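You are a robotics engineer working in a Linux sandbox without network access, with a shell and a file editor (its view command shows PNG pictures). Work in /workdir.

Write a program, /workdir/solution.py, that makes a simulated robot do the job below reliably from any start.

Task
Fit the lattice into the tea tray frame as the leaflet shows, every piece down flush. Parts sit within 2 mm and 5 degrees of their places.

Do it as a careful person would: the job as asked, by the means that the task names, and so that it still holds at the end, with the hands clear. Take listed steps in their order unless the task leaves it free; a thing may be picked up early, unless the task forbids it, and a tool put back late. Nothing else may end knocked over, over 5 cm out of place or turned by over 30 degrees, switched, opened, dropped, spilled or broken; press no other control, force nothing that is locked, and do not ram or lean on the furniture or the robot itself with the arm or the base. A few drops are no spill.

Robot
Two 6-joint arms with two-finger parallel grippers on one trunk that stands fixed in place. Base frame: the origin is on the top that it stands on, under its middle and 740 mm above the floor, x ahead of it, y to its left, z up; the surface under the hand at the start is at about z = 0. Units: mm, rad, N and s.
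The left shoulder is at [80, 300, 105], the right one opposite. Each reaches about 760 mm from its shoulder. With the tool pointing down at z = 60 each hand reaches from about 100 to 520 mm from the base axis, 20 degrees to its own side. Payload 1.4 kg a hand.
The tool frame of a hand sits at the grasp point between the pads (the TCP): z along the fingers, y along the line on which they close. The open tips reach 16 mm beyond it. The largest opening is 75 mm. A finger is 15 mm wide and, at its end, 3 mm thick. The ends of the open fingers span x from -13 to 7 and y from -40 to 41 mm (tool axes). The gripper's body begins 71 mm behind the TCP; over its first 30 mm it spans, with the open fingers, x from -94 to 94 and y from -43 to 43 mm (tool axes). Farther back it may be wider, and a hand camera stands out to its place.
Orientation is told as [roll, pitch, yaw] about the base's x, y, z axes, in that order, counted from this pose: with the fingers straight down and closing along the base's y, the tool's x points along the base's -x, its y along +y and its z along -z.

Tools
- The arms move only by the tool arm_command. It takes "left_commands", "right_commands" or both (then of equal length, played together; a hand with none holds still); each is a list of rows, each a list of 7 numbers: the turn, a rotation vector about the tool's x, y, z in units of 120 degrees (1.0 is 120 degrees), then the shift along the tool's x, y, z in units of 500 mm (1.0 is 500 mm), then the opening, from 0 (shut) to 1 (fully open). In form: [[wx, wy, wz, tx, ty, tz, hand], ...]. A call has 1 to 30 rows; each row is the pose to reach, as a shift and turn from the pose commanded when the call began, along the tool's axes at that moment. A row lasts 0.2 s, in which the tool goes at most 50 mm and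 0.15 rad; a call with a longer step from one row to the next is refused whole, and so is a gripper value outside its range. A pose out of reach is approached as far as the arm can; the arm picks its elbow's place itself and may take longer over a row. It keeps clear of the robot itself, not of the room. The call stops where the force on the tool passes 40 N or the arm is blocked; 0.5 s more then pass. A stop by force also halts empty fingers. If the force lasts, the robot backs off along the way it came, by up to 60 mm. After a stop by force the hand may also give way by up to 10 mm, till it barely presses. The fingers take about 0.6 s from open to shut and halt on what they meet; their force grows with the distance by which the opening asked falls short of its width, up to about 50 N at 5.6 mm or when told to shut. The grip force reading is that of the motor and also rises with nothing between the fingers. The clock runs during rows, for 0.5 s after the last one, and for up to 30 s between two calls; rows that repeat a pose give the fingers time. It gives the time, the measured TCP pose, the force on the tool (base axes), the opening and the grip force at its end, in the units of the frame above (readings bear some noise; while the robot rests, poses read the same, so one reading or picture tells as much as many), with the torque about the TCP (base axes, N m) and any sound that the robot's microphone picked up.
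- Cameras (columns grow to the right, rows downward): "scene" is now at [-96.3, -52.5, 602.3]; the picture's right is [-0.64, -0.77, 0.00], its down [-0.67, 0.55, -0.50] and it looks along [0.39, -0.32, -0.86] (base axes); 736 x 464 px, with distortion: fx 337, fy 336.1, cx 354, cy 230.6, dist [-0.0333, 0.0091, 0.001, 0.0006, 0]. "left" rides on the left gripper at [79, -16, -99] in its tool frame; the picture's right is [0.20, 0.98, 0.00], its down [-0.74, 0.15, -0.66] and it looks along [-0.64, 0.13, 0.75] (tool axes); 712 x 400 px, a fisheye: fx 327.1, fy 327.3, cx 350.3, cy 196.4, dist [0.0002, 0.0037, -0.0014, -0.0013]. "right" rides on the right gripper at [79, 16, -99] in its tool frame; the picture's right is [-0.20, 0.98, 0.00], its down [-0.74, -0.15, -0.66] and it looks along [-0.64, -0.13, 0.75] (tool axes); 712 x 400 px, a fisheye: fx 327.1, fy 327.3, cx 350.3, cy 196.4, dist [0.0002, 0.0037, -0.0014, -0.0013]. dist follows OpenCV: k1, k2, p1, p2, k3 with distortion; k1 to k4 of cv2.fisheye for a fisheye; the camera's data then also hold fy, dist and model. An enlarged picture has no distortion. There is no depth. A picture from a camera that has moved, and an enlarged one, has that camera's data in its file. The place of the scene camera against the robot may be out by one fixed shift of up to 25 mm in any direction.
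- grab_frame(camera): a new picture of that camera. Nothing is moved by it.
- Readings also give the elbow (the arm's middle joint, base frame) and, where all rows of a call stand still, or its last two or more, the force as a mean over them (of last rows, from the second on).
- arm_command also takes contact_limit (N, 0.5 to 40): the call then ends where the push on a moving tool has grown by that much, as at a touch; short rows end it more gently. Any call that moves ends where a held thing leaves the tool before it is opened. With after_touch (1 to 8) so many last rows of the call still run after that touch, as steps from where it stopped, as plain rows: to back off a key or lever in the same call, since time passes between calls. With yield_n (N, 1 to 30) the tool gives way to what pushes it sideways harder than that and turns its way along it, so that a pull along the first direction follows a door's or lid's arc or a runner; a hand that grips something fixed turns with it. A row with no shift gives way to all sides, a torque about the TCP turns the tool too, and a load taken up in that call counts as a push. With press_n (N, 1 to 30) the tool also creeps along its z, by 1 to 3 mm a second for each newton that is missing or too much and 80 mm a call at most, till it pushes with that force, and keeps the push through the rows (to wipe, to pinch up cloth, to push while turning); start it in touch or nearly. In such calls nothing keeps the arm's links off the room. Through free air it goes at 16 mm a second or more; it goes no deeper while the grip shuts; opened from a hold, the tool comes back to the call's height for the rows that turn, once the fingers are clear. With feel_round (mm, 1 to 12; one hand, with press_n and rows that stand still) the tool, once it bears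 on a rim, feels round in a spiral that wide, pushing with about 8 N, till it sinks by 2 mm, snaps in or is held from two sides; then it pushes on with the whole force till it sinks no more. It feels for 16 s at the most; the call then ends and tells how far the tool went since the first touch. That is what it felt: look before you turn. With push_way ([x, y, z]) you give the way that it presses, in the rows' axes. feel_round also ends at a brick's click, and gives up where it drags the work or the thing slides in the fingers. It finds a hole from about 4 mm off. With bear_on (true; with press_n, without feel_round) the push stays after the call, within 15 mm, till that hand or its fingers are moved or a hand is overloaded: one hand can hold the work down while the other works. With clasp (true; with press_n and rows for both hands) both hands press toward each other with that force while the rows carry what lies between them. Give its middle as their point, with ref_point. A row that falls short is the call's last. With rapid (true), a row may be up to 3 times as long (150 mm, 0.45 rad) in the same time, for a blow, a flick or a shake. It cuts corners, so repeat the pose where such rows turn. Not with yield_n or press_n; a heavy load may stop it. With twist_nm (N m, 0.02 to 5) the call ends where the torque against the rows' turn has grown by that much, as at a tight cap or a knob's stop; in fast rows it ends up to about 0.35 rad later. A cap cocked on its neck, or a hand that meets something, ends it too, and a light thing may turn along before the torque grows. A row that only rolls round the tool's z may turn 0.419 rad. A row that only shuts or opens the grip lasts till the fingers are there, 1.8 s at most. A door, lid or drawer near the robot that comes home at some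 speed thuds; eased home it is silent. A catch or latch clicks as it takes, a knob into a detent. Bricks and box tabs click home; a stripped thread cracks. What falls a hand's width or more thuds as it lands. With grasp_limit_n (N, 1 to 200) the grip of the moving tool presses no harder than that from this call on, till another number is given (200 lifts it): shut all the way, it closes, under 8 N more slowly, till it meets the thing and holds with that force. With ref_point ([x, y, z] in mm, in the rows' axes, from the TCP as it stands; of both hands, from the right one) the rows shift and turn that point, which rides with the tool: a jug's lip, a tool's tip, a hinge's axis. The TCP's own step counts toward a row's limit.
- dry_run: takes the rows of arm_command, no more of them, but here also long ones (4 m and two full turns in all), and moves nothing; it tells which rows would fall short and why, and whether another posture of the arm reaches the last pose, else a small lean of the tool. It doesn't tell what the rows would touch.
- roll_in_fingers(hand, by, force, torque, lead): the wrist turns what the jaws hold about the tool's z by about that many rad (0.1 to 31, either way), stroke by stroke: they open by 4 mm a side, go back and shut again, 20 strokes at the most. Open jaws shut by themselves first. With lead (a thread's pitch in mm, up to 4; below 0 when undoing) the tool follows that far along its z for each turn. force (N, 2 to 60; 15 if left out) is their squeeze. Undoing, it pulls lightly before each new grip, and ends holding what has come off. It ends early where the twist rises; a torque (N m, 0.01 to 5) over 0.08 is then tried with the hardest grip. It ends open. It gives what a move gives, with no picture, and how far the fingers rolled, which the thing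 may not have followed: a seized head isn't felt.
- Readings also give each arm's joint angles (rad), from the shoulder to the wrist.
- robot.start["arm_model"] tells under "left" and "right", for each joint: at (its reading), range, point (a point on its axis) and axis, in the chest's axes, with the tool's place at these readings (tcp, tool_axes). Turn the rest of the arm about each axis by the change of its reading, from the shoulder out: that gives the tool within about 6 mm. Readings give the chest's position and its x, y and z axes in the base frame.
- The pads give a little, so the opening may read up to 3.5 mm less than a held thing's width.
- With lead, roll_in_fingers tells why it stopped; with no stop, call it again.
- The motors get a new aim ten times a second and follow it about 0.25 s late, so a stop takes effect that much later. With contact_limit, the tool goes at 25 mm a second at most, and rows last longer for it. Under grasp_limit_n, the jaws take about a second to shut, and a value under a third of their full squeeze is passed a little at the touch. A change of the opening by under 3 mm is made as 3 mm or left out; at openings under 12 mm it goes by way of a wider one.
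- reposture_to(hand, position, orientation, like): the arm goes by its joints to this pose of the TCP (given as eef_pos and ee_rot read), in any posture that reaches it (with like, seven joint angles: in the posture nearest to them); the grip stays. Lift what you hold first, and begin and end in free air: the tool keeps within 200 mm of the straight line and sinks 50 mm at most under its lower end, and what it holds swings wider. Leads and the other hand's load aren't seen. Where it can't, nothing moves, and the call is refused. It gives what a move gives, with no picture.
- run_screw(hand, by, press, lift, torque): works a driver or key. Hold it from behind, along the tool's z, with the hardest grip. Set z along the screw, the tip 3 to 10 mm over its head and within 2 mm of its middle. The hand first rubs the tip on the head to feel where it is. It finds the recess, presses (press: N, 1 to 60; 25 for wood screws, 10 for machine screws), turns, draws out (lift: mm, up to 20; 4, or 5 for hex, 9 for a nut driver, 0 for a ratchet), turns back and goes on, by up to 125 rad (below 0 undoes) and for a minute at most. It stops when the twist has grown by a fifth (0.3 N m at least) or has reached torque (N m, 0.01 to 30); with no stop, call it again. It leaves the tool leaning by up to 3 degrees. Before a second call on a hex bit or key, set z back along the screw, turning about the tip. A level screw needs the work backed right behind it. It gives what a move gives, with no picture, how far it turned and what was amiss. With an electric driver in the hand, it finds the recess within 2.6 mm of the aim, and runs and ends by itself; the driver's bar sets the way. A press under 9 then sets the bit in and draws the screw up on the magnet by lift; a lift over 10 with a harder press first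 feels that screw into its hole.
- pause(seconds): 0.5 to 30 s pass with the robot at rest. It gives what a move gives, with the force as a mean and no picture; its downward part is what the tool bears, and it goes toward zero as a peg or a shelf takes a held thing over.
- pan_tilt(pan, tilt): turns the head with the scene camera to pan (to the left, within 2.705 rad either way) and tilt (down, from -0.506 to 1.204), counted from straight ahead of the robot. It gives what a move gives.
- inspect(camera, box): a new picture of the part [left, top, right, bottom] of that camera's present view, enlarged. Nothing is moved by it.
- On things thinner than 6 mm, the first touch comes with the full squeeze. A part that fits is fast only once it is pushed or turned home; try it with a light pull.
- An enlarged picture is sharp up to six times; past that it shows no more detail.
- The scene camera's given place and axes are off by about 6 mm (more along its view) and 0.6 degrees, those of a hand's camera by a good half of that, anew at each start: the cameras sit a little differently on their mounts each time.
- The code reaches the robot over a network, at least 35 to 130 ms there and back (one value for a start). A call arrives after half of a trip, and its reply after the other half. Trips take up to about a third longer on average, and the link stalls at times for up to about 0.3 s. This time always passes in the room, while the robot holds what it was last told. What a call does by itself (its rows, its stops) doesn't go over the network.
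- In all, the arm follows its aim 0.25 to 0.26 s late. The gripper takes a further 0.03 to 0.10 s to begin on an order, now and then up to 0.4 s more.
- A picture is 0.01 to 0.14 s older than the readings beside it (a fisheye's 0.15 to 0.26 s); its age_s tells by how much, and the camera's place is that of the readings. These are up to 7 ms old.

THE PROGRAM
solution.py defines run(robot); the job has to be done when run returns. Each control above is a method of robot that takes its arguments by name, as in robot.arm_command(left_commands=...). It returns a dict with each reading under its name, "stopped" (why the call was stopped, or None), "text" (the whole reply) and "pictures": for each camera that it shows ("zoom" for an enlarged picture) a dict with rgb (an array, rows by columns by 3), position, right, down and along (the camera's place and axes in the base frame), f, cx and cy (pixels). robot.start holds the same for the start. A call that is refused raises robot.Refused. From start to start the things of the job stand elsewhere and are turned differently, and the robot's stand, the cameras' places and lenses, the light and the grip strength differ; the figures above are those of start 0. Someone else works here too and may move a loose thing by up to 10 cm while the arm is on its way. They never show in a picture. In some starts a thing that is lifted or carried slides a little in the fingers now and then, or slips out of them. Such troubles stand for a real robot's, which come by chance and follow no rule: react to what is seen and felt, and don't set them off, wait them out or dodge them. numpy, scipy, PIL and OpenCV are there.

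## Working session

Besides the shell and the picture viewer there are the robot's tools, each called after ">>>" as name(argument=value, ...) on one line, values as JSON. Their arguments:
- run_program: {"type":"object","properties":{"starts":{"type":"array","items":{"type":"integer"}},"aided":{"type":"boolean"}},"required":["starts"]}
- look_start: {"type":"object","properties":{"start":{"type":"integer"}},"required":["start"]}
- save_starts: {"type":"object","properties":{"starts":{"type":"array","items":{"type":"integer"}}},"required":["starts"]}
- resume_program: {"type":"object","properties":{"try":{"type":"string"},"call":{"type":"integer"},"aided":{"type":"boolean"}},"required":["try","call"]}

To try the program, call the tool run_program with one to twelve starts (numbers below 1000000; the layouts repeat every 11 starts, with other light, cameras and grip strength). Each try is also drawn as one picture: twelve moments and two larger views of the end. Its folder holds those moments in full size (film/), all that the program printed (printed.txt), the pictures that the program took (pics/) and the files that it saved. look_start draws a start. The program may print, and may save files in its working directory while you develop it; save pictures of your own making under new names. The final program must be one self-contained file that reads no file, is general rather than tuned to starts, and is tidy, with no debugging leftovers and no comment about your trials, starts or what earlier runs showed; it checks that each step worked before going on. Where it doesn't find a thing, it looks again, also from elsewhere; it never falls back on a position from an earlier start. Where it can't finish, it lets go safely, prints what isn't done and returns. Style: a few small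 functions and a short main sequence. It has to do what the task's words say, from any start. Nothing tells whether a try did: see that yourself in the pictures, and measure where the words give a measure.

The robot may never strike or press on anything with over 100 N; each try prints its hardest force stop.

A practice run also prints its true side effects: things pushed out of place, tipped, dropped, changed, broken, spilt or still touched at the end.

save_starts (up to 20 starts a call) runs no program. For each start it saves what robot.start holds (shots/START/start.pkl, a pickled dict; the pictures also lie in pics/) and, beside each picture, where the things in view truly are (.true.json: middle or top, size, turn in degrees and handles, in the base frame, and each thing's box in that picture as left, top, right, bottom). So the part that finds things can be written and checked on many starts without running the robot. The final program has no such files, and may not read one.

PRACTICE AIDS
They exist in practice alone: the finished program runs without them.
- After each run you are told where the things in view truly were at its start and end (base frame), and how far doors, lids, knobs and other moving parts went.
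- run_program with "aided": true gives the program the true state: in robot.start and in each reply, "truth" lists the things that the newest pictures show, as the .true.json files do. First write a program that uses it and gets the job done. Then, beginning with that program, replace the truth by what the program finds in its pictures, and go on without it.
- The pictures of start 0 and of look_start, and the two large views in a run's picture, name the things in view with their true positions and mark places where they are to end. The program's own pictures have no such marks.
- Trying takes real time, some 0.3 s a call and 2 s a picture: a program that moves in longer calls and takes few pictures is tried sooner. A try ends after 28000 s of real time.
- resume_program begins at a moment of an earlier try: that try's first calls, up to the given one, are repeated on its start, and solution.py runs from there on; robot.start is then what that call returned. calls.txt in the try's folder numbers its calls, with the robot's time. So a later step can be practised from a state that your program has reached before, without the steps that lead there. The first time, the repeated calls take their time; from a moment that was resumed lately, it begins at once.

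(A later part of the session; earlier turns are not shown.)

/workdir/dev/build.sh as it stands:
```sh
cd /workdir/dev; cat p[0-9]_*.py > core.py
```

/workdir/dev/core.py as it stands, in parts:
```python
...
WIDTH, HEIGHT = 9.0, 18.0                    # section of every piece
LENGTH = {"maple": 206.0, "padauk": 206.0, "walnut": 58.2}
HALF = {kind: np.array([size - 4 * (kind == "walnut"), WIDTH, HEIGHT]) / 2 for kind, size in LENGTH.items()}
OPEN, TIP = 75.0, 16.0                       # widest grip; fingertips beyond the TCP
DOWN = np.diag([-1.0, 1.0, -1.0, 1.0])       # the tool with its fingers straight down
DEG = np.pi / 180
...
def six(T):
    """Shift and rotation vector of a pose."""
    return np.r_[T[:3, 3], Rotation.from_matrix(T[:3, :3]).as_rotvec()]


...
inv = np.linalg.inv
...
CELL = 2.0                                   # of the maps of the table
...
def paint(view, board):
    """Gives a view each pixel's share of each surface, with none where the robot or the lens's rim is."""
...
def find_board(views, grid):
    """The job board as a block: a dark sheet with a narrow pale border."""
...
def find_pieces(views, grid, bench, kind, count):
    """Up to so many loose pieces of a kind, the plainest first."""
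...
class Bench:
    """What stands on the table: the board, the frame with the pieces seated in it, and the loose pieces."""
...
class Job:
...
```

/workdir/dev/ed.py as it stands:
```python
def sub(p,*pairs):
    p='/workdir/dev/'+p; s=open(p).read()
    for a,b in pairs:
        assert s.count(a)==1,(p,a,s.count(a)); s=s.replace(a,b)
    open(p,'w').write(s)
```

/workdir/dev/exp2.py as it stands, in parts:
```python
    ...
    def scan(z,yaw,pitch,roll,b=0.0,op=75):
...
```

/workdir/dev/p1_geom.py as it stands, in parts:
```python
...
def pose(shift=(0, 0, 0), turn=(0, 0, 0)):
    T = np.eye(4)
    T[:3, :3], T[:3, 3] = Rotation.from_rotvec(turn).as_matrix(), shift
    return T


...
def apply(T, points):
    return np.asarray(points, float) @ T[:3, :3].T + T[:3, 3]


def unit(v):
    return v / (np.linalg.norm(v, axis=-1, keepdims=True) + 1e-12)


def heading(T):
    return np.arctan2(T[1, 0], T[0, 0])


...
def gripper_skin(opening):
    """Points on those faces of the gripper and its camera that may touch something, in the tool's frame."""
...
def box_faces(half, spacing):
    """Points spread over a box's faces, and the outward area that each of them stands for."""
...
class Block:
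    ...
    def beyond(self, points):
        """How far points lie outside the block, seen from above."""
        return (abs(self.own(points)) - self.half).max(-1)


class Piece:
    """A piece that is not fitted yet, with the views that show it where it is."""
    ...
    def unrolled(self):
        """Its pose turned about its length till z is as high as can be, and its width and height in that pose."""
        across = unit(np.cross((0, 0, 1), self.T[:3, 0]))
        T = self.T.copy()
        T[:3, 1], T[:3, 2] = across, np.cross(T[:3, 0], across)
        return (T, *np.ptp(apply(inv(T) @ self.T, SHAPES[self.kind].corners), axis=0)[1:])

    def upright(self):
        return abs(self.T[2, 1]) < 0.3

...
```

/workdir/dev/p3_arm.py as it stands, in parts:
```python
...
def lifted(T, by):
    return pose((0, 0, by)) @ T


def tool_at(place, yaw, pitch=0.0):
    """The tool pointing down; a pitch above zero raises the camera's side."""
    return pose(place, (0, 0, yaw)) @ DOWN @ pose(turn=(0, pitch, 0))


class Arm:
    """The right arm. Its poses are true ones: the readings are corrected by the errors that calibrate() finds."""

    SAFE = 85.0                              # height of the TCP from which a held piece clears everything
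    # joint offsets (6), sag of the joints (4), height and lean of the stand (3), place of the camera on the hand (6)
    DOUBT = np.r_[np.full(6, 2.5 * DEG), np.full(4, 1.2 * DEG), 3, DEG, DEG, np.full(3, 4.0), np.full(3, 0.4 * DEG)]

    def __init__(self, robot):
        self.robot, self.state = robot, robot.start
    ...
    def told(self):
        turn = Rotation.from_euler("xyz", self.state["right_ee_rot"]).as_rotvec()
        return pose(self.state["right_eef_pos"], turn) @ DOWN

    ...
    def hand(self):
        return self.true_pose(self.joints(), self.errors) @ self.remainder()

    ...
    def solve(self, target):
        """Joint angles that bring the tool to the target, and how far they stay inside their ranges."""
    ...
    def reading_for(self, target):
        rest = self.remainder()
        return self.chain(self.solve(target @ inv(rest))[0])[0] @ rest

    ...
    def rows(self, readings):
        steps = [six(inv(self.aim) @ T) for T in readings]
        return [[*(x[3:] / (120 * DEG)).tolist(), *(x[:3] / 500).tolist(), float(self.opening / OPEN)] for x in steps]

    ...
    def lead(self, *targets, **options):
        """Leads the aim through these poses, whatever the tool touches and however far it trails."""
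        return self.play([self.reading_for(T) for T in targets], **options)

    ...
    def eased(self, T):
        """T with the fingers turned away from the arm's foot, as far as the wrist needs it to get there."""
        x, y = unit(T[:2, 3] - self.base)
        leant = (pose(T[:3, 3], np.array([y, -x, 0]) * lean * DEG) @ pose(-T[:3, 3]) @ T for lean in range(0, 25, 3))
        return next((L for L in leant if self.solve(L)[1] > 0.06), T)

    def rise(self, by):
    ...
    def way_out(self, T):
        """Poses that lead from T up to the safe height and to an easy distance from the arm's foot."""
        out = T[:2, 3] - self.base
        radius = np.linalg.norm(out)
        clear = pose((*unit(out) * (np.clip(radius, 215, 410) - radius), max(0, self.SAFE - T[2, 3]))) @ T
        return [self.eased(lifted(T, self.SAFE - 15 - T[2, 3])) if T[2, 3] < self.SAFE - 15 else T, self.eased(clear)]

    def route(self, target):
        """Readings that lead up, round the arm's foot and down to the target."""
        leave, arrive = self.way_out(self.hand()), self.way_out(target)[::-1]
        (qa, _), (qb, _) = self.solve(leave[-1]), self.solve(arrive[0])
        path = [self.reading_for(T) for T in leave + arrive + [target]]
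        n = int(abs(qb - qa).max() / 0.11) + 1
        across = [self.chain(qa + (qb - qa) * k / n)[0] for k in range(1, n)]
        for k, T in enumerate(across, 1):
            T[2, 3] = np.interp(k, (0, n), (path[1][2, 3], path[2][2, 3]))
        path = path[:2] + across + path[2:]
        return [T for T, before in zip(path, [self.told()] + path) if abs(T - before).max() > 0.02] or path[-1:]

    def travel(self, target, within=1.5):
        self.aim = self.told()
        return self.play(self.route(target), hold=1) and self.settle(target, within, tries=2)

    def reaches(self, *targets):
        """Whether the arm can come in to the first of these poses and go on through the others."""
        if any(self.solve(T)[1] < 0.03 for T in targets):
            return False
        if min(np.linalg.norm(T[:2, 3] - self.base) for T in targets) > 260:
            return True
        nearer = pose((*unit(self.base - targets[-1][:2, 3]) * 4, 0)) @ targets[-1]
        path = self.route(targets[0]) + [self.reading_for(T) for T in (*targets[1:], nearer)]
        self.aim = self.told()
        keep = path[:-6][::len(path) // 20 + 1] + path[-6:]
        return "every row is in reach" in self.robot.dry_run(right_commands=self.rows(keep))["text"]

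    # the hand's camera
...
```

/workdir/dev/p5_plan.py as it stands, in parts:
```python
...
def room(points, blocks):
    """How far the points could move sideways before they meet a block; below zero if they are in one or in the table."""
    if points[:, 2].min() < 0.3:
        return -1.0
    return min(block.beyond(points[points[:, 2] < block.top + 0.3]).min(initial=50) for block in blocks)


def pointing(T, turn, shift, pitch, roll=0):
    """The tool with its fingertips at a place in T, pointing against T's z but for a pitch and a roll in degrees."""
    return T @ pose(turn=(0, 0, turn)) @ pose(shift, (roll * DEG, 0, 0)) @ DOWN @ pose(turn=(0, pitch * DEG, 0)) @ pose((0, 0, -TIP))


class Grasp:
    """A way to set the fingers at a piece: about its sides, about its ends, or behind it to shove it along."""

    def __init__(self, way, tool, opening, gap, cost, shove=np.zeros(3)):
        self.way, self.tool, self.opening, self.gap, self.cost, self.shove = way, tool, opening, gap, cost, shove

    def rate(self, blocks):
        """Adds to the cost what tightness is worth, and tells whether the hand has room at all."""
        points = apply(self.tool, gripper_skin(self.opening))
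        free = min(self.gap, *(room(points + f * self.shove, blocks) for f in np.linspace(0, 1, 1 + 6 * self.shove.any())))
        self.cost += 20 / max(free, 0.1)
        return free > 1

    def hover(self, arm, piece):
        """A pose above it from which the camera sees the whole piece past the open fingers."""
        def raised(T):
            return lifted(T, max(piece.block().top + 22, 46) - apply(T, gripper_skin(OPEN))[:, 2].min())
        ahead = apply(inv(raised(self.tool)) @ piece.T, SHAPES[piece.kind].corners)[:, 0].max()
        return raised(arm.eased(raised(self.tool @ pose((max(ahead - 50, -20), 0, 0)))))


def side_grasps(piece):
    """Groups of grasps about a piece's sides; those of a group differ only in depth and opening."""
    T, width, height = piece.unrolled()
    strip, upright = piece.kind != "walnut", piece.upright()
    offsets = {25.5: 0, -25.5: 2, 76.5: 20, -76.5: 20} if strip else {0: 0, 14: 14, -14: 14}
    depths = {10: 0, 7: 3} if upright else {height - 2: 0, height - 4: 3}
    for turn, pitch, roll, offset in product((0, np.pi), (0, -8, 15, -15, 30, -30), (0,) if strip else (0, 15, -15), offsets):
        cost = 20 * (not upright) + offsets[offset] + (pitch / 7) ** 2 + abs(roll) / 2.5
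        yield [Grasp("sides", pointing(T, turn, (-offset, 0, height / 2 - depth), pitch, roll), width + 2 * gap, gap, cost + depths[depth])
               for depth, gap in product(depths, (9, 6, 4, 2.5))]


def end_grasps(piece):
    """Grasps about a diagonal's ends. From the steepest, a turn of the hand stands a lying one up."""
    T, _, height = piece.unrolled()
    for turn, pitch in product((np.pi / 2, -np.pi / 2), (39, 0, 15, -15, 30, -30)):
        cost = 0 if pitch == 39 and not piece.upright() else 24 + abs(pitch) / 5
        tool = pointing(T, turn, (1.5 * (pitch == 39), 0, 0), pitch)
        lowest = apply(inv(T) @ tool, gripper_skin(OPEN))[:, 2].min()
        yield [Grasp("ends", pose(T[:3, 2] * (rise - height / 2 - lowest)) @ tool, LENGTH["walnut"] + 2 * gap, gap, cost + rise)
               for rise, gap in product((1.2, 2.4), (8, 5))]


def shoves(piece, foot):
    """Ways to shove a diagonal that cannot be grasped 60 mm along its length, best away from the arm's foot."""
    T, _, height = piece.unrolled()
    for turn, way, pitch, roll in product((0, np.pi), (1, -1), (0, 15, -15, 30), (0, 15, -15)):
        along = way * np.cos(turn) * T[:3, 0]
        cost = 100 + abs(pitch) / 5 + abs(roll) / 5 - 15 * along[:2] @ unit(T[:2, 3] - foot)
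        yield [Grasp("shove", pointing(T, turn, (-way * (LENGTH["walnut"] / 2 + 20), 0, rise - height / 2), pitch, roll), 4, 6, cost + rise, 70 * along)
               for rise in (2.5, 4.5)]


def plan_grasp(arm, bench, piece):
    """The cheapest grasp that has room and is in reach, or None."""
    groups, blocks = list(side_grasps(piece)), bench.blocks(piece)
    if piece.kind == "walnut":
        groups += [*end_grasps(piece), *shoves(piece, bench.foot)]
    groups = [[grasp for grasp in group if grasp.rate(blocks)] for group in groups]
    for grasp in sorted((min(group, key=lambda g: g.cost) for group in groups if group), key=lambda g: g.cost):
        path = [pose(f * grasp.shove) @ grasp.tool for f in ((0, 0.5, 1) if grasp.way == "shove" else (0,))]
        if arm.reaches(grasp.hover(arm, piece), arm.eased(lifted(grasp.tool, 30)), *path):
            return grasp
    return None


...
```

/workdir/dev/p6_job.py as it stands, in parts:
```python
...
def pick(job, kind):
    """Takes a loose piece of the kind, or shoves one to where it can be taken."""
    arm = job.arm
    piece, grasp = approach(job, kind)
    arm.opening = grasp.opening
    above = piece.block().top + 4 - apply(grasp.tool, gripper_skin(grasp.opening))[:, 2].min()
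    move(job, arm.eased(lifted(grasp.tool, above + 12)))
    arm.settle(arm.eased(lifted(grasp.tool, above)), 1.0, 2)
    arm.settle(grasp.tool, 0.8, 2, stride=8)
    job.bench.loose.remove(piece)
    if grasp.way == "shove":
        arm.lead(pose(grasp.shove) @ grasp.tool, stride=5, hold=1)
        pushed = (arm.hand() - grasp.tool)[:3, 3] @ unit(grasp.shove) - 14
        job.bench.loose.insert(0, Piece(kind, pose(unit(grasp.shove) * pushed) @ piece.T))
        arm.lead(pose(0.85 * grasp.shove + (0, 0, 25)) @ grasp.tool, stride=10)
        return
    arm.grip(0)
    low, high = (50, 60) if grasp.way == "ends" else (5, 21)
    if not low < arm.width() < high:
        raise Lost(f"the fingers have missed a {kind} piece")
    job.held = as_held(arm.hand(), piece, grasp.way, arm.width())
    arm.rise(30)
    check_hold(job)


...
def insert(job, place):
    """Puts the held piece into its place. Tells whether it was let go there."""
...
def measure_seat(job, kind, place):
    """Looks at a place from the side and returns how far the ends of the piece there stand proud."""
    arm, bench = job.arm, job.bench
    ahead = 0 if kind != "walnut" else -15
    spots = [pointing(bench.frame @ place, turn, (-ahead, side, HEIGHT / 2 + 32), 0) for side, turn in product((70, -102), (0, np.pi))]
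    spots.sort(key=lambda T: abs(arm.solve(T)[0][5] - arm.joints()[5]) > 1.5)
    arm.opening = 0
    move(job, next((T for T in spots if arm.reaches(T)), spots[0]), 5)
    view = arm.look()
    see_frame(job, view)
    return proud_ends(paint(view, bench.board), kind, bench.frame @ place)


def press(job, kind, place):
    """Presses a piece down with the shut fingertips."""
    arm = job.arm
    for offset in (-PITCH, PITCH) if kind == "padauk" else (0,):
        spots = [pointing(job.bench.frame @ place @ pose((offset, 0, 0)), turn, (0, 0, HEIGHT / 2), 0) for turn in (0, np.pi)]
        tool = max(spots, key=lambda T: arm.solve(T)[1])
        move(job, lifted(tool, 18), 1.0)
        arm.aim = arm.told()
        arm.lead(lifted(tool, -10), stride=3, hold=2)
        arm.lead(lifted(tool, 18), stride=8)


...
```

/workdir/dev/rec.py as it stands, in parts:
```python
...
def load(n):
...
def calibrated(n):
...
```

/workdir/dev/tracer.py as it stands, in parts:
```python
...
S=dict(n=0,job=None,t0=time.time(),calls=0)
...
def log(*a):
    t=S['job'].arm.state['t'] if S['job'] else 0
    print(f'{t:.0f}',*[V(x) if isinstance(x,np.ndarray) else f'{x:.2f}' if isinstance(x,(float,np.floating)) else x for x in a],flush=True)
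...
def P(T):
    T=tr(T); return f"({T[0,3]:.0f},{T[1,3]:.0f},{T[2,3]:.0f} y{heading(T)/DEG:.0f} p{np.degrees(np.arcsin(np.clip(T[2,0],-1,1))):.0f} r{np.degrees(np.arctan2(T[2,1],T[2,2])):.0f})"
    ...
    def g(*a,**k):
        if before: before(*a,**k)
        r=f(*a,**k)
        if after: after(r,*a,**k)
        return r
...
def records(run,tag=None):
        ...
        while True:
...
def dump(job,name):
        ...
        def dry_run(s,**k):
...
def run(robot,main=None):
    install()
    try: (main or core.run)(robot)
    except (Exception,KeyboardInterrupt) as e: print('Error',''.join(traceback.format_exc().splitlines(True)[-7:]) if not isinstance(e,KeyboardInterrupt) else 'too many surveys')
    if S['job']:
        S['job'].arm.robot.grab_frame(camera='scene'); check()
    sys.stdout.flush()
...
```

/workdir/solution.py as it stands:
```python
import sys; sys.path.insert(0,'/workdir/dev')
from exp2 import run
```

```bash
cd /workdir/dev && cat rec.py t22.py | cut -c1-220; python - <<'E'
from ed import sub
sub('tracer.py',("    if S['job']:\n        S['job'].arm","    if S.get('off') is not None:\n        S['job'].arm"))
sub('p5_plan.py',
('''    """A way to set the fingers at a piece: about its sides, about its ends, or behind it to shove it along."""

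    def __init__(self, way, tool, opening, gap, cost, shove=np.zeros(3)):
        self.way, self.tool, self.opening, self.gap, self.cost, self.shove = way, tool, opening, gap, cost, shove
''','''    """A way to set the fingers at a piece: about its sides, about its ends, or on its top to drag it along."""

    def __init__(self, way, tool, opening, gap, cost, drag=np.zeros(3)):
        self.way, self.tool, self.opening, self.gap, self.cost, self.drag = way, tool, opening, gap, cost, drag
'''),
('''room(points + f * self.shove, blocks) for f in np.linspace(0, 1, 1 + 6 * self.shove.any())''','''room(points + f * self.drag, blocks) for f in np.linspace(0, 1, 1 + 6 * self.drag.any())'''),
('''    """Groups of grasps about a piece's sides; those of a group differ only in depth and opening."""''',
'''    """Groups of grasps about a piece's sides; those of a group differ only in depth and opening.

    Fingers that come askew turn a diagonal straight as they shut.
    """'''),
('''    for turn, pitch, roll, offset in product((0, np.pi), (0, -8, 15, -15, 30, -30), (0,) if strip else (0, 15, -15), offsets):
        cost = 20 * (not upright) + offsets[offset] + (pitch / 7) ** 2 + abs(roll) / 2.5
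        yield [Grasp("sides", pointing(T, turn, (-offset, 0, height / 2 - depth), pitch, roll), width + 2 * gap, gap, cost + depths[depth])
               for depth, gap in product(depths, (9, 6, 4, 2.5))]
''','''    for way, pitch, skew, offset in product((1, -1), (0, -8, 15, -15, 30, -30), (0,) if strip else (0, 0.3, -0.3, 0.6, -0.6), offsets):
        cost = 20 * (not upright) + offsets[offset] + (pitch / 7) ** 2 + 30 * abs(skew)
        tool = pointing(T @ pose((-way * offset, 0, height / 2)), np.arccos(way) + skew, pitch)
        span = width / np.cos(skew) + 24 * np.tan(abs(skew))
        yield [Grasp("sides", pose(-depth * T[:3, 2]) @ tool, span + 2 * gap, gap, cost + depths[depth])
               for depth, gap in product(depths, (9, 6, 4, 2.5))]
'''),
('''def pointing(T, turn, shift, pitch, roll=0):
    """The tool with its fingertips at a place in T, pointing against T's z but for a pitch and a roll in degrees."""
    return T @ pose(turn=(0, 0, turn)) @ pose(shift, (roll * DEG, 0, 0)) @ DOWN @ pose(turn=(0, pitch * DEG, 0)) @ pose((0, 0, -TIP))
''','''def pointing(T, turn, pitch=0, shift=(0, 0, 0)):
    """The tool with its fingertips at T, turned about T's z, shifted, and pointing against that z but for a pitch in degrees."""
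    return T @ pose(turn=(0, 0, turn)) @ tool_at(shift, 0, pitch * DEG) @ pose((0, 0, -TIP))
'''),
('''pointing(T, turn, (1.5 * (pitch == 39), 0, 0), pitch)''','''pointing(T, turn, pitch, (1.5 * (pitch == 39), 0, 0))'''),
('''def shoves(piece, foot):
    """Ways to shove a diagonal that cannot be grasped 60 mm along its length, best away from the arm's foot."""
    T, _, height = piece.unrolled()
    for turn, way, pitch, roll in product((0, np.pi), (1, -1), (0, 15, -15, 30), (0, 15, -15)):
        along = way * np.cos(turn) * T[:3, 0]
        cost = 100 + abs(pitch) / 5 + abs(roll) / 5 - 15 * along[:2] @ unit(T[:2, 3] - foot)
        yield [Grasp("shove", pointing(T, turn, (-way * (LENGTH["walnut"] / 2 + 20), 0, rise - height / 2), pitch, roll), 4, 6, cost + rise, 70 * along)
               for rise in (2.5, 4.5)]
''','''def drags(piece, bench):
    """Ways to drag a diagonal under the shut fingertips to where the arm reaches more easily."""
    T, _, height = piece.unrolled()
    skin, blocks = apply(lifted(piece.T, 2.5), box_faces(HALF[piece.kind], 5)[0]), bench.blocks(piece)
    top = pose(apply(T, (0, 0, height / 2)))
    for angle, length in product(heading(bench.board.T) + np.arange(8) * np.pi / 4, (45, 90)):
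        drag = length * np.array([np.cos(angle), np.sin(angle), 0])
        before, after = (abs(np.linalg.norm((T[:3, 3] + f * drag)[:2] - bench.foot) - 330) for f in (0, 1))
        if after < before and all(room(skin + f * drag, blocks) > -2 for f in np.linspace(0, 1, 10)):
            for turn, pitch in product(np.arange(12) * np.pi / 6, (0, 15, 30)):
                tool = pointing(top, turn, pitch) @ pose((7 * (pitch > 0), 0, 0))
                yield [Grasp("drag", tool, 0, 6, 150 + pitch / 5 + (after - before) / 2, drag)]
'''),
('''*shoves(piece, bench.foot)]''','''*drags(piece, bench)]'''),
('''[pose(f * grasp.shove) @ grasp.tool for f in ((0, 0.5, 1) if grasp.way == "shove" else (0,))]''','''[pose(f * grasp.drag) @ grasp.tool for f in np.linspace(0, 1, 1 + 2 * grasp.drag.any())]'''))
sub('p6_job.py',
('''or shoves one''','''or drags one'''),
('''    if grasp.way == "shove":
        arm.lead(pose(grasp.shove) @ grasp.tool, stride=5, hold=1)
        pushed = (arm.hand() - grasp.tool)[:3, 3] @ unit(grasp.shove) - 14
        job.bench.loose.insert(0, Piece(kind, pose(unit(grasp.shove) * pushed) @ piece.T))
        arm.lead(pose(0.85 * grasp.shove + (0, 0, 25)) @ grasp.tool, stride=10)
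        return
''','''    if grasp.way == "drag":
        arm.aim = arm.told()
        arm.lead(*[lifted(pose(f * grasp.drag) @ grasp.tool, -7) for f in (0, 0.5, 1)], stride=4, hold=1)
        job.bench.loose.insert(0, Piece(kind, pose((*(arm.hand() - grasp.tool)[:2, 3], 0)) @ piece.T))
        arm.rise(30)
        return
'''),
('''pointing(bench.frame @ place, turn, (-ahead, side, HEIGHT / 2 + 32), 0)''','''pointing(bench.frame @ place, turn, 0, (-ahead, side, HEIGHT / 2 + 32))'''),
('''pointing(job.bench.frame @ place @ pose((offset, 0, 0)), turn, (0, 0, HEIGHT / 2), 0)''','''pointing(job.bench.frame @ place @ pose((offset, 0, HEIGHT / 2)), turn)'''))
sub('p3_arm.py',
('''        path = path[:2] + across + path[2:]
''','''        near = np.linalg.norm((target - self.hand())[:2, 3]) < 70 and np.linalg.norm(six(inv(self.hand()) @ target)[3:]) < 0.5
        path = path[:1] + path[3:] if near else path[:2] + across + path[2:]
'''),
('''        nearer = pose((*unit(self.base - targets[-1][:2, 3]) * 4, 0)) @ targets[-1]
        path = self.route(targets[0]) + [self.reading_for(T) for T in (*targets[1:], nearer)]
        self.aim = self.told()
        keep = path[:-6][::len(path) // 20 + 1] + path[-6:]
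        return "every row is in reach" in self.robot.dry_run(right_commands=self.rows(keep))["text"]
''','''        path = self.route(targets[0]) + [self.reading_for(T) for T in targets[1:]]
        nearer = [pose((*unit(self.base - T[:2, 3]) * 7, 0)) @ T for T in path[:-8][::len(path) // 20 + 1] + path[-8:]]
        return "every row is in reach" in self.robot.dry_run(right_commands=self.rows(nearer))["text"]
'''))
E
sh build.sh; python -c "import core"
```

```text
from dbg import *
def load(n):
    start,L=pickle.load(open(f'/workdir/runs/016_start{n}/rec.pkl','rb'))
    class R: pass
    R.start=start; a=Arm(R); V=[]; things={}
    for tag,p,q,rest,w,truth in L:
        v=View(p); v.joints,v.rest,v.opening,v.tag=q,rest,w,tag; V.append(a.place_view(v))
        for t in truth: things[(t['name'],tuple(np.round(np.array(t['centre'])/4)))]=t
    T=[]
    for t in things.values():
        if not any(u['name']==t['name'] and np.linalg.norm(np.subtract(u['centre'],t['centre']))<4 for u in T): T.append(t)
    return a,V,T
def calibrated(n):
    import os
    a,V,T=load(n); f=f'/workdir/runs/016_start{n}/err.pkl'
    if not os.path.exists(f):
        frame=pose((320,-300,32)); S=[]; tips=[]
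        for k,v in enumerate(V[12:]):
            A=carry_over(inv(frame)@v.camera@v.hand)
            fit=fit_edges(v,SHAPES['frame'],inv(v.camera)@frame,A@spread(5,5,5,2,2,3)@A.T,2); t=fingertips(v)
            if fit.share>.85: S.append((v,fit))
            if t is not None and k not in (1,5): tips.append(t)
        frame=a.calibrate(S,np.median(tips,0) if tips else None,frame); pickle.dump((a.errors,frame,len(S),len(tips)),open(f,'wb'))
    a.errors,frame,ns,nt=pickle.load(open(f,'rb'))
    for v in V: a.place_view(v)
    return a,V,T,frame
from rec import *
import sys,time,core
core.VERBOSE=len(sys.argv)==2
for n in map(int,sys.argv[1:]):
    a,V,T,frame=calibrated(n); t=time.time(); off=frame@inv(pose((320,-300,32)))
    V=V[:12]
    for v in V: paint(v)
    grid=np.stack(np.meshgrid(np.arange(0,540,CELL),np.arange(-800,180,CELL)),-1)
    board=find_board(V,grid); B=inv(off)@board.T; h=np.r_[board.half,0]; c=apply(B,corners(-h,h)); print(n,'board',c.min(0)[:2],c.max(0)[:2],round(heading(B)/DEG,2),'frame',[deg(six(inv(frame)@F)) for F in find_frames(V,
    for kind,cnt in (('maple',3),('padauk',3),('walnut',8)):
        F=[p.T for p in find_pieces(V,grid,board,kind,cnt+1,(9,))]; U=[u for u in T if u['name'].startswith(kind)]
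        if len(F)!=cnt: print('  COUNT',kind,len(F))
        for P in F:
            P=inv(off)@P; u=min(U,key=lambda u:np.linalg.norm(u['centre']-P[:3,3])); e=P[:3,3]-u['centre']
            tilt=np.degrees(np.arccos(abs(P[2,2]))); tt=min(u['tilt'],180-u['tilt']); dy=(heading(P)/DEG-u['yaw']+90)%180-90
            if core.VERBOSE or abs(e).max()>2 or abs(dy)>3 or abs(tilt-tt)>10: print('  ',kind,u['centre'],u['yaw'],u['tilt'],'err',e.round(1),'dyaw',round(dy,1),'tilt',round(tilt),'pitch',round(np.degrees(np.arcsin(P[2,
    print('  t',round(time.time()-t,1))
```

```bash
cd /workdir/dev && python - <<'E'
from ed import sub
sub('p3_arm.py',('''+ path[-8:]]
''','''+ path[-8:]]
        self.aim = self.told()
'''))
E
sh build.sh; cat > t22.py <<'E'
from rec import *
import sys,time,core
from multiprocessing import Pool
def go(n):
    a,V,T,frame=calibrated(n); t=time.time(); off=frame@inv(pose((320,-300,32))); out=[]
    V=V[:12]
    grid=a.base+np.stack(np.meshgrid(np.arange(-60,480,CELL),np.arange(-500,480,CELL)),-1)
    for v in V: paint(v,None)
    b=Bench(a.base); b.frame=frame; b.board=find_board(V,grid)
    for v in V: paint(v,b.board)
    for kind,cnt in (('maple',3),('padauk',3),('walnut',8)):
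        F=find_pieces(V,grid,b,kind,cnt); U=[u for u in T if u['name'].startswith(kind)]
        if len(F)!=cnt: out.append(f'COUNT {kind} {len(F)}')
        for p in F:
            b.loose.append(Piece(kind,p.T)); P=inv(off)@p.T; u=min(U,key=lambda u:np.linalg.norm(u['centre']-P[:3,3])); e=P[:3,3]-u['centre']
            tilt=np.degrees(np.arccos(abs(P[2,2]))); tt=min(u['tilt'],180-u['tilt']); dy=(heading(P)/DEG-u['yaw']+90)%180-90
            if abs(e).max()>2.5 or abs(dy)>3 or abs(tilt-tt)>10: out.append(f"{kind[0]}{np.array(u['centre'])} y{u['yaw']} t{u['tilt']} err{e.round(1)} dy{dy:.0f} t{tilt:.0f}")
    pickle.dump((b,off,a.errors,T),open(f'bench{n%11}.pkl','wb'))
    return n,out
if __name__=='__main__':
    for n,out in Pool(2).imap(go,map(int,sys.argv[1:])): print(n%11,*out,sep=' | ')
E
OMP_NUM_THREADS=1 python t22.py 11 12 13 14 15 16 17 18 19 20 21
cat > exp3.py <<'E'
from tracer import *
import tracer
def main(robot):
    job=core.Job(robot); arm=job.arm; pg=core.plan_grasp
    arm.travel(tool_at((300,-250,85),0.8),5)
    for L in range(11):
        b,off,errors,T=pickle.load(open(f'/workdir/dev/bench{L}.pkl','rb')); arm.errors=errors; S['off']=inv(off); log('L',L)
        for kind in LENGTH:
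            while True:
                todo=[p for p in b.loose if p.kind==kind]
                if not todo: break
                todo.sort(key=lambda piece:(not piece.upright(), b.board.beyond(piece.T[:3, 3]) > -20))
                for p in todo:
                    S['dry']=0; t=time.time(); g=tracer.PG(arm,b,p)
                    if g is None or g.cost>9: log(p.kind[0],P(p.T),'NONE' if g is None else f'{g.way} {P(g.tool@DOWN)} o{g.opening:.0f} c{g.cost:.0f} {V(g.drag) if g.drag.any() else ""}','dry',S['dry'],f'{time.time()-t:.0f}s')
                    if g: break
                b.loose.remove(p)
    S['off']=None
tracer.PG=core.plan_grasp
def run(robot): tracer.run(robot,main)
E
printf "import sys; sys.path.insert(0,'/workdir/dev')\nfrom exp3 import run\n" > ../solution.py
```

```text
0 | w[ 142. -377.    9.] y45.0 t129 err[ 2.3 -0.8 -0.2] dy-0 t0
1 | w[ 353. -714.   10.] y-122.0 t97 err[-3.8  3.1  3.1] dy-14 t90
2
3
4
5
6
7 | w[ 142. -149.   13.] y-141.0 t18 err[ 0.6  0.1 -1.4] dy-1 t7 | w[ 347. -713.    5.] y-8.0 t90 err[-0.7  2.7  3.7] dy7 t0
8
9 | w[ 277. -712.    5.] y-6.0 t90 err[1.8 2.2 3.7] dy6 t0
10
```

>>> run_program(starts=[24])

```text
start 24: the program ran to its end; ended at 162 s after 391 calls; force stops 0; side effects: none; picture: runs/022_start24/film.png
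truly, at the start (base frame, mm): tea tray frame middle [320.0, -300.0, 21.0], turned -90.0 degrees; maple lattice strip middle [361.0, 42.0, 18.0], turned -176.0 degrees; maple lattice strip middle [280.0, -5.0, 18.0], turned 0.0 degrees; maple lattice strip middle [323.0, -48.0, 18.0], turned -4.0 degrees; padauk lattice strip middle [344.0, -570.0, 18.0], turned 1.0 degrees; padauk lattice strip middle [280.0, -595.0, 18.0], turned 0.0 degrees; padauk lattice strip middle [304.0, -692.0, 18.0], turned -162.0 degrees; walnut diagonal middle [155.0, -110.0, 16.0], turned 3.0 degrees; walnut diagonal middle [148.0, -209.0, 10.0], turned -50.0 degrees; walnut diagonal middle [182.0, -469.0, 18.0], turned -53.0 degrees; walnut diagonal middle [70.0, -472.0, 9.0], turned -135.0 degrees; walnut diagonal middle [295.0, -95.0, 18.0], turned 0.0 degrees; walnut diagonal middle [295.0, -140.0, 18.0], turned 0.0 degrees; walnut diagonal middle [295.0, -505.0, 18.0], turned 0.0 degrees; walnut diagonal middle [295.0, -460.0, 18.0], turned 0.0 degrees; mdf backing board middle [430.0, 250.0, 9.0], turned -90.0 degrees
truly, at the end (base frame, mm): tea tray frame middle [320.0, -300.0, 21.0], turned -90.0 degrees; maple lattice strip middle [361.0, 42.0, 18.0], turned -176.0 degrees; maple lattice strip middle [280.0, -5.0, 18.0], turned 0.0 degrees; maple lattice strip middle [323.0, -48.0, 18.0], turned -4.0 degrees; padauk lattice strip middle [344.0, -570.0, 18.0], turned 1.0 degrees; padauk lattice strip middle [280.0, -595.0, 18.0], turned 0.0 degrees; padauk lattice strip middle [304.0, -692.0, 18.0], turned -162.0 degrees; walnut diagonal middle [155.0, -110.0, 16.0], turned 3.0 degrees; walnut diagonal middle [148.0, -209.0, 10.0], turned -50.0 degrees; walnut diagonal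 middle [70.0, -472.0, 9.0], turned -135.0 degrees; walnut diagonal middle [295.0, -95.0, 18.0], turned 0.0 degrees; walnut diagonal middle [295.0, -140.0, 18.0], turned 0.0 degrees; walnut diagonal middle [295.0, -505.0, 18.0], turned 0.0 degrees; walnut diagonal middle [295.0, -460.0, 18.0], turned 0.0 degrees; lattice tray job board middle [320.0, -300.0, 5.0], turned -90.0 degrees; mdf backing board middle [430.0, 250.0, 9.0], turned -90.0 degrees
```

```bash
cd /workdir && cut -d' ' -f2- runs/022_start24/out.txt | cut -c1-200
```

```text
L 0
w (144,-378,9 y45 p-0 r0) sides (139,-387,23 y10 p-15 r-0) o45 c39  dry 102 28s
L 1
w (349,-711,13 y44 p0 r90) sides (349,-711,27 y44 p0 r0) o36 c22  dry 0 1s
L 2
w (149,-210,9 y132 p-10 r90) ends (150,-205,24 y39 p-15 r-11) o68 c33  dry 7 2s
L 3
L 4
L 5
w (107,-186,9 y80 p-0 r0) sides (110,-168,23 y80 p-15 r0) o27 c21  dry 20 7s
L 6
w (95,-159,9 y16 p0 r-0) sides (95,-159,24 y33 p0 r-0) o35 c11  dry 7 3s
w (68,-463,9 y167 p-0 r0) sides (68,-463,24 y-30 p0 r0) o35 c11  dry 11 4s
L 7
L 8
L 9
w (145,-295,13 y152 p-10 r-0) sides (150,-298,27 y-28 p-20 r0) o27 c21  dry 26 9s
L 10
w (153,-302,4 y86 p-0 r90) NONE dry 87 25s
w (285,-715,4 y-2 p-0 r90) ends (285,-711,18 y-92 p15 r-0) o74 c31  dry 0 1s
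w (153,-302,4 y86 p-0 r90) NONE dry 87 25s
```

```bash
cd /workdir/dev && python - <<'E'
from ed import sub
sub('p3_arm.py',
('''        x, y = unit(T[:2, 3] - self.base)
        leant = (pose(T[:3, 3], np.array([y, -x, 0]) * lean * DEG) @ pose(-T[:3, 3]) @ T for lean in range(0, 25, 3))
        return next((L for L in leant if self.solve(L)[1] > 0.06), T)
''','''        return next((L for L in (leant(T, self.base, lean) for lean in range(0, 25, 3)) if self.solve(L)[1] > 0.06), T)
'''),
('''class Arm:''','''def leant(T, foot, degrees):
    """T turned about its own place so that fingers that point down come to point away from the arm's foot."""
    x, y = unit(T[:2, 3] - foot)
    return pose(T[:3, 3], np.array([y, -x, 0]) * degrees * DEG) @ pose(-T[:3, 3]) @ T


class Arm:'''))
sub('p5_plan.py',
('''    top = pose(apply(T, (0, 0, height / 2)))
''','''    top = apply(T, (0, 0, height / 2))
'''),
('''            for turn, pitch in product(np.arange(12) * np.pi / 6, (0, 15, 30)):
                tool = pointing(top, turn, pitch) @ pose((7 * (pitch > 0), 0, 0))
                yield [Grasp("drag", tool, 0, 6, 150 + pitch / 5 + (after - before) / 2, drag)]
''','''            for yaw, lean in product(np.arange(12) * np.pi / 6, (0, 15, 30)):
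                tool = leant(tool_at(top, yaw), bench.foot, -lean)
                tip = min(apply(tool, gripper_skin(0)), key=lambda point: point[2]) if lean else apply(tool, (0, 0, TIP))
                yield [Grasp("drag", pose(top - tip) @ tool, 0, 6, 150 + lean / 5 + (after - before) / 2, drag)]
'''))
E
sh build.sh; cat > t32.py <<'E'
from rec import *
from tracer import P,S,V
out,start=pickle.load(open('../runs/021_start24/scan.pkl','rb'))
X=np.array([a for a,(r,w) in out if 'body' in w and r<255]); y=np.array([r for a,(r,w) in out if 'body' in w and r<255]); print(len(y))
from scipy.interpolate import RBFInterpolator
sc=np.array([60,.5,.4,.3]); f=RBFInterpolator(X/sc,y,smoothing=.05)
def rmin(arm,T):
    o=T[:2,3]-arm.base; b=np.arctan2(o[1],o[0]); R=(pose(turn=(0,0,-b))@T@DOWN)[:3,:3]; yaw,roll,pitch=Rotation.from_matrix(R).as_euler('ZXY')
    return np.linalg.norm(o),float(f(np.array([[T[2,3],yaw,pitch,roll]])/sc)[0]),np.degrees([yaw,pitch,roll]).round()
if __name__=='__main__':
    class R: pass
    R.start=start; arm=Arm(R); b,off,arm.errors,T=pickle.load(open('bench10.pkl','rb')); S['off']=inv(off); print(off[:3,3])
    p=min(b.loose,key=lambda p:np.linalg.norm(p.T[:2,3]-(152,-300))); b.loose=[p]; n=0
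    for (g,) in drags(p,b):
        if not g.rate(b.blocks(p)): continue
        path=[g.hover(arm,p),arm.eased(lifted(g.tool,30)),g.tool,pose(g.drag)@g.tool]
        if min(arm.solve(T)[1] for T in path)<.03: continue
        m=[rmin(arm,arm.reading_for(T)) for T in [arm.way_out(path[0])[0]]+path]; s=np.array([a-b_ for a,b_,_ in m])
        if s.min()>-5: print(V(g.drag),m[3][2],V(s))
E
python t32.py
```

```text
457
[-5.9  1.4  0. ]
[-0.3 45.0 0.0] [62. 16. 26.] [20.4 20.4 7.8 8.3 16.2]
[-0.3 45.0 0.0] [-55.  17. -26.] [14.2 14.2 2.2 8.1 6.8]
[-0.3 45.0 0.0] [-26.  14.  -8.] [40.1 40.0 18.5 18.7 7.2]
[-0.6 90.0 0.0] [62. 16. 26.] [20.4 20.4 7.8 8.3 23.7]
[-0.6 90.0 0.0] [-55.  17. -26.] [14.2 14.2 2.2 8.1 25.1]
[-0.6 90.0 0.0] [-26.   0.  -1.] [21.7 17.6 3.1 -2.3 2.2]
[-0.6 90.0 0.0] [-26.  14.  -8.] [40.1 40.0 18.5 18.7 15.4]
[0.3 -45.0 0.0] [62. 16. 26.] [20.4 20.4 7.8 8.3 12.7]
[0.3 -45.0 0.0] [-55.  17. -26.] [14.2 14.2 2.2 8.1 29.7]
[0.6 -90.0 0.0] [62. 16. 26.] [20.4 20.4 7.8 8.3 31.8]
[0.6 -90.0 0.0] [-55.  17. -26.] [14.2 14.2 2.2 8.1 44.9]
```

```bash
cd /workdir/dev
cat > sum.sh <<'E'
for d in /workdir/runs/$1_start*; do echo -n "== ${d##*start}: "; grep -E "DONE|FAILED|Look|LATT|PRESS|NONE|BAD|SLID|rest|STOP|SOUND|Error|All |Not |VERDICT|frame\?|plan " $d/out.txt | cut -c1-${2:-130} | awk '/DONE/{printf "%s%s ",substr($3,1,1),$4; next}{printf "\n   %s ",$0}' | head -${3:-24}; echo; done
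E
printf "import sys; sys.path.insert(0,'/workdir/dev')\nfrom tracer import run\n" > ../solution.py
```

```text
(no output)
```

>>> run_program(starts=[32,22,29,24], aided=true)

```text
start 32: the program ran to its end; ended at 929 s after 696 calls; force stops 0; side effects: none; picture: runs/023_start32/film.png
truly, at the start (base frame, mm): tea tray frame middle [320.0, -300.0, 21.0], turned -90.0 degrees; maple lattice strip middle [280.0, 40.0, 18.0], turned 0.0 degrees; maple lattice strip middle [280.0, -5.0, 18.0], turned 0.0 degrees; maple lattice strip middle [280.0, -50.0, 18.0], turned 0.0 degrees; padauk lattice strip middle [280.0, -550.0, 18.0], turned 0.0 degrees; padauk lattice strip middle [280.0, -595.0, 18.0], turned 0.0 degrees; padauk lattice strip middle [280.0, -640.0, 18.0], turned 0.0 degrees; walnut diagonal middle [168.0, -108.0, 18.0], turned -81.0 degrees; walnut diagonal middle [152.0, -300.0, 5.0], turned -96.0 degrees; walnut diagonal middle [233.0, -477.0, 18.0], turned 92.0 degrees; walnut diagonal middle [80.0, -468.0, 9.0], turned -166.0 degrees; walnut diagonal middle [295.0, -95.0, 18.0], turned 0.0 degrees; walnut diagonal middle [295.0, -140.0, 18.0], turned 0.0 degrees; walnut diagonal middle [285.0, -716.0, 5.0], turned -5.0 degrees; walnut diagonal middle [295.0, -460.0, 18.0], turned 0.0 degrees; mdf backing board middle [430.0, 250.0, 9.0], turned -90.0 degrees
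truly, at the end (base frame, mm): tea tray frame middle [213.0, -197.0, 33.0], turned 13.0 degrees; maple lattice strip middle [225.0, -247.0, 31.0], turned 13.0 degrees; maple lattice strip middle [213.0, -198.0, 35.0], turned 13.0 degrees; maple lattice strip middle [202.0, -148.0, 40.0], turned 13.0 degrees; padauk lattice strip middle [263.0, -186.0, 37.0], turned 103.0 degrees; padauk lattice strip middle [214.0, -199.0, 45.0], turned 103.0 degrees; padauk lattice strip middle [164.0, -209.0, 34.0], turned 103.0 degrees; walnut diagonal middle [167.0, -109.0, 19.0], turned -80.0 degrees; walnut diagonal middle [174.0, -129.0, 41.0], turned -125.0 degrees; walnut diagonal middle [74.0, -467.0, 9.0], turned -161.0 degrees; walnut diagonal middle [285.0, -716.0, 5.0], turned -5.0 degrees; walnut diagonal middle [281.0, -560.0, 14.0], turned 35.0 degrees; mdf backing board middle [430.0, 250.0, 9.0], turned -90.0 degrees; lattice tray job board middle [320.0, -300.0, 5.0], turned -90.0 degrees; buffing cloth middle [128.0, -859.0, 20.0], its own corners [[16.0, -883.0, 1.0], [123.0, -880.0, 1.0], [251.0, -781.0, 1.0], [109.0, -914.0, 22.0]], 20% lying open; birch glue caul middle [430.0, -850.0, 9.0], turned -90.0 degrees

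start 22: the program ran to its end; ended at 987 s after 695 calls; force stops 1, the hardest at 40 N; side effects: none; picture: runs/023_start22/film.png
truly, at the start (base frame, mm): tea tray frame middle [320.0, -300.0, 21.0], turned -90.0 degrees; maple lattice strip middle [353.0, 44.0, 18.0], turned -180.0 degrees; maple lattice strip middle [280.0, -5.0, 18.0], turned 0.0 degrees; maple lattice strip middle [280.0, -50.0, 18.0], turned 0.0 degrees; padauk lattice strip middle [280.0, -550.0, 18.0], turned 0.0 degrees; padauk lattice strip middle [280.0, -595.0, 18.0], turned 0.0 degrees; padauk lattice strip middle [382.0, -628.0, 18.0], turned 176.0 degrees; walnut diagonal middle [84.0, -121.0, 9.0], turned -121.0 degrees; walnut diagonal middle [142.0, -377.0, 9.0], turned 45.0 degrees; walnut diagonal middle [144.0, -503.0, 14.0], turned -172.0 degrees; walnut diagonal middle [205.0, -460.0, 18.0], turned 0.0 degrees; walnut diagonal middle [295.0, -95.0, 18.0], turned 0.0 degrees; walnut diagonal middle [295.0, -140.0, 18.0], turned 0.0 degrees; walnut diagonal middle [295.0, -505.0, 18.0], turned 0.0 degrees; walnut diagonal middle [333.0, -672.0, 18.0], turned -151.0 degrees; mdf backing board middle [430.0, 250.0, 9.0], turned -90.0 degrees
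truly, at the end (base frame, mm): tea tray frame middle [279.0, -92.0, 29.0], turned 17.0 degrees; maple lattice strip middle [264.0, -43.0, 28.0], turned 17.0 degrees; maple lattice strip middle [293.0, -140.0, 34.0], turned 17.0 degrees; maple lattice strip middle [279.0, -92.0, 31.0], turned -163.0 degrees; padauk lattice strip middle [279.0, -92.0, 31.0], turned 107.0 degrees; padauk lattice strip middle [230.0, -106.0, 32.0], turned 107.0 degrees; padauk lattice strip middle [327.0, -77.0, 31.0], turned -73.0 degrees; walnut diagonal middle [84.0, -121.0, 9.0], turned -121.0 degrees; walnut diagonal middle [142.0, -378.0, 8.0], turned 45.0 degrees; walnut diagonal middle [143.0, -503.0, 14.0], turned -172.0 degrees; walnut diagonal middle [236.0, -18.0, 33.0], turned 49.0 degrees; walnut diagonal middle [295.0, -505.0, 18.0], turned 0.0 degrees; walnut diagonal middle [333.0, -672.0, 18.0], turned -151.0 degrees; mdf backing board middle [430.0, 250.0, 9.0], turned -90.0 degrees; lattice tray job board middle [320.0, -300.0, 5.0], turned -90.0 degrees; buffing cloth middle [128.0, -859.0, 20.0], its own corners [[16.0, -883.0, 1.0], [123.0, -880.0, 1.0], [251.0, -781.0, 1.0], [109.0, -914.0, 22.0]], 20% lying open

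start 29: the program ran to its end; ended at 1018 s after 726 calls; force stops 2, the hardest at 40 N; side effects: none; picture: runs/023_start29/film.png
truly, at the start (base frame, mm): tea tray frame middle [320.0, -300.0, 21.0], turned -90.0 degrees; maple lattice strip middle [280.0, 40.0, 18.0], turned 0.0 degrees; maple lattice strip middle [280.0, -5.0, 18.0], turned 0.0 degrees; maple lattice strip middle [280.0, -50.0, 18.0], turned 0.0 degrees; padauk lattice strip middle [323.0, -532.0, 18.0], turned -177.0 degrees; padauk lattice strip middle [280.0, -595.0, 18.0], turned 0.0 degrees; padauk lattice strip middle [280.0, -640.0, 18.0], turned 0.0 degrees; walnut diagonal middle [205.0, -95.0, 18.0], turned 0.0 degrees; walnut diagonal middle [142.0, -149.0, 13.0], turned -141.0 degrees; walnut diagonal middle [76.0, -477.0, 9.0], turned 84.0 degrees; walnut diagonal middle [205.0, -460.0, 18.0], turned 0.0 degrees; walnut diagonal middle [295.0, -95.0, 18.0], turned 0.0 degrees; walnut diagonal middle [295.0, -140.0, 18.0], turned 0.0 degrees; walnut diagonal middle [295.0, -505.0, 18.0], turned 0.0 degrees; walnut diagonal middle [347.0, -713.0, 5.0], turned -8.0 degrees; mdf backing board middle [430.0, 250.0, 9.0], turned -90.0 degrees
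truly, at the end (base frame, mm): tea tray frame middle [278.0, -494.0, 28.0], turned -104.0 degrees; maple lattice strip middle [228.0, -483.0, 30.0], turned 76.0 degrees; maple lattice strip middle [278.0, -494.0, 31.0], turned 77.0 degrees; maple lattice strip middle [327.0, -506.0, 31.0], turned 76.0 degrees; padauk lattice strip middle [266.0, -544.0, 34.0], turned 167.0 degrees; padauk lattice strip middle [278.0, -495.0, 31.0], turned -14.0 degrees; padauk lattice strip middle [290.0, -445.0, 28.0], turned -14.0 degrees; walnut diagonal middle [235.0, -586.0, 54.0], turned -63.0 degrees; walnut diagonal middle [137.0, -142.0, 5.0], turned -137.0 degrees; walnut diagonal middle [76.0, -477.0, 9.0], turned 84.0 degrees; walnut diagonal middle [152.0, -489.0, 5.0], turned -91.0 degrees; walnut diagonal middle [295.0, -95.0, 18.0], turned 0.0 degrees; walnut diagonal middle [295.0, -140.0, 18.0], turned 0.0 degrees; walnut diagonal middle [347.0, -713.0, 5.0], turned -8.0 degrees; mdf backing board middle [430.0, 250.0, 9.0], turned -90.0 degrees; lattice tray job board middle [320.0, -300.0, 5.0], turned -90.0 degrees

start 24: the program ran to its end; ended at 1121 s after 805 calls; force stops 1, the hardest at 40 N; side effects: none; picture: runs/023_start24/film.png
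truly, at the start (base frame, mm): tea tray frame middle [320.0, -300.0, 21.0], turned -90.0 degrees; maple lattice strip middle [361.0, 42.0, 18.0], turned -176.0 degrees; maple lattice strip middle [280.0, -5.0, 18.0], turned 0.0 degrees; maple lattice strip middle [323.0, -48.0, 18.0], turned -4.0 degrees; padauk lattice strip middle [344.0, -570.0, 18.0], turned 1.0 degrees; padauk lattice strip middle [280.0, -595.0, 18.0], turned 0.0 degrees; padauk lattice strip middle [304.0, -692.0, 18.0], turned -162.0 degrees; walnut diagonal middle [155.0, -110.0, 16.0], turned 3.0 degrees; walnut diagonal middle [148.0, -209.0, 10.0], turned -50.0 degrees; walnut diagonal middle [182.0, -469.0, 18.0], turned -53.0 degrees; walnut diagonal middle [70.0, -472.0, 9.0], turned -135.0 degrees; walnut diagonal middle [295.0, -95.0, 18.0], turned 0.0 degrees; walnut diagonal middle [295.0, -140.0, 18.0], turned 0.0 degrees; walnut diagonal middle [295.0, -505.0, 18.0], turned 0.0 degrees; walnut diagonal middle [295.0, -460.0, 18.0], turned 0.0 degrees; mdf backing board middle [430.0, 250.0, 9.0], turned -90.0 degrees
truly, at the end (base frame, mm): tea tray frame middle [307.0, -444.0, 27.0], turned -86.0 degrees; maple lattice strip middle [256.0, -448.0, 30.0], turned 94.0 degrees; maple lattice strip middle [307.0, -444.0, 30.0], turned -86.0 degrees; maple lattice strip middle [357.0, -440.0, 30.0], turned -86.0 degrees; padauk lattice strip middle [303.0, -393.0, 27.0], turned 4.0 degrees; padauk lattice strip middle [306.0, -444.0, 30.0], turned 4.0 degrees; padauk lattice strip middle [310.0, -495.0, 33.0], turned -176.0 degrees; walnut diagonal middle [154.0, -110.0, 15.0], turned 3.0 degrees; walnut diagonal middle [147.0, -210.0, 9.0], turned -52.0 degrees; walnut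 diagonal middle [167.0, -476.0, 14.0], turned -63.0 degrees; walnut diagonal middle [70.0, -472.0, 9.0], turned -135.0 degrees; walnut diagonal middle [295.0, -95.0, 18.0], turned 0.0 degrees; walnut diagonal middle [295.0, -140.0, 18.0], turned 0.0 degrees; walnut diagonal middle [299.0, -525.0, 43.0], turned -38.0 degrees; mdf backing board middle [430.0, 250.0, 9.0], turned -90.0 degrees; lattice tray job board middle [320.0, -300.0, 5.0], turned -90.0 degrees
```

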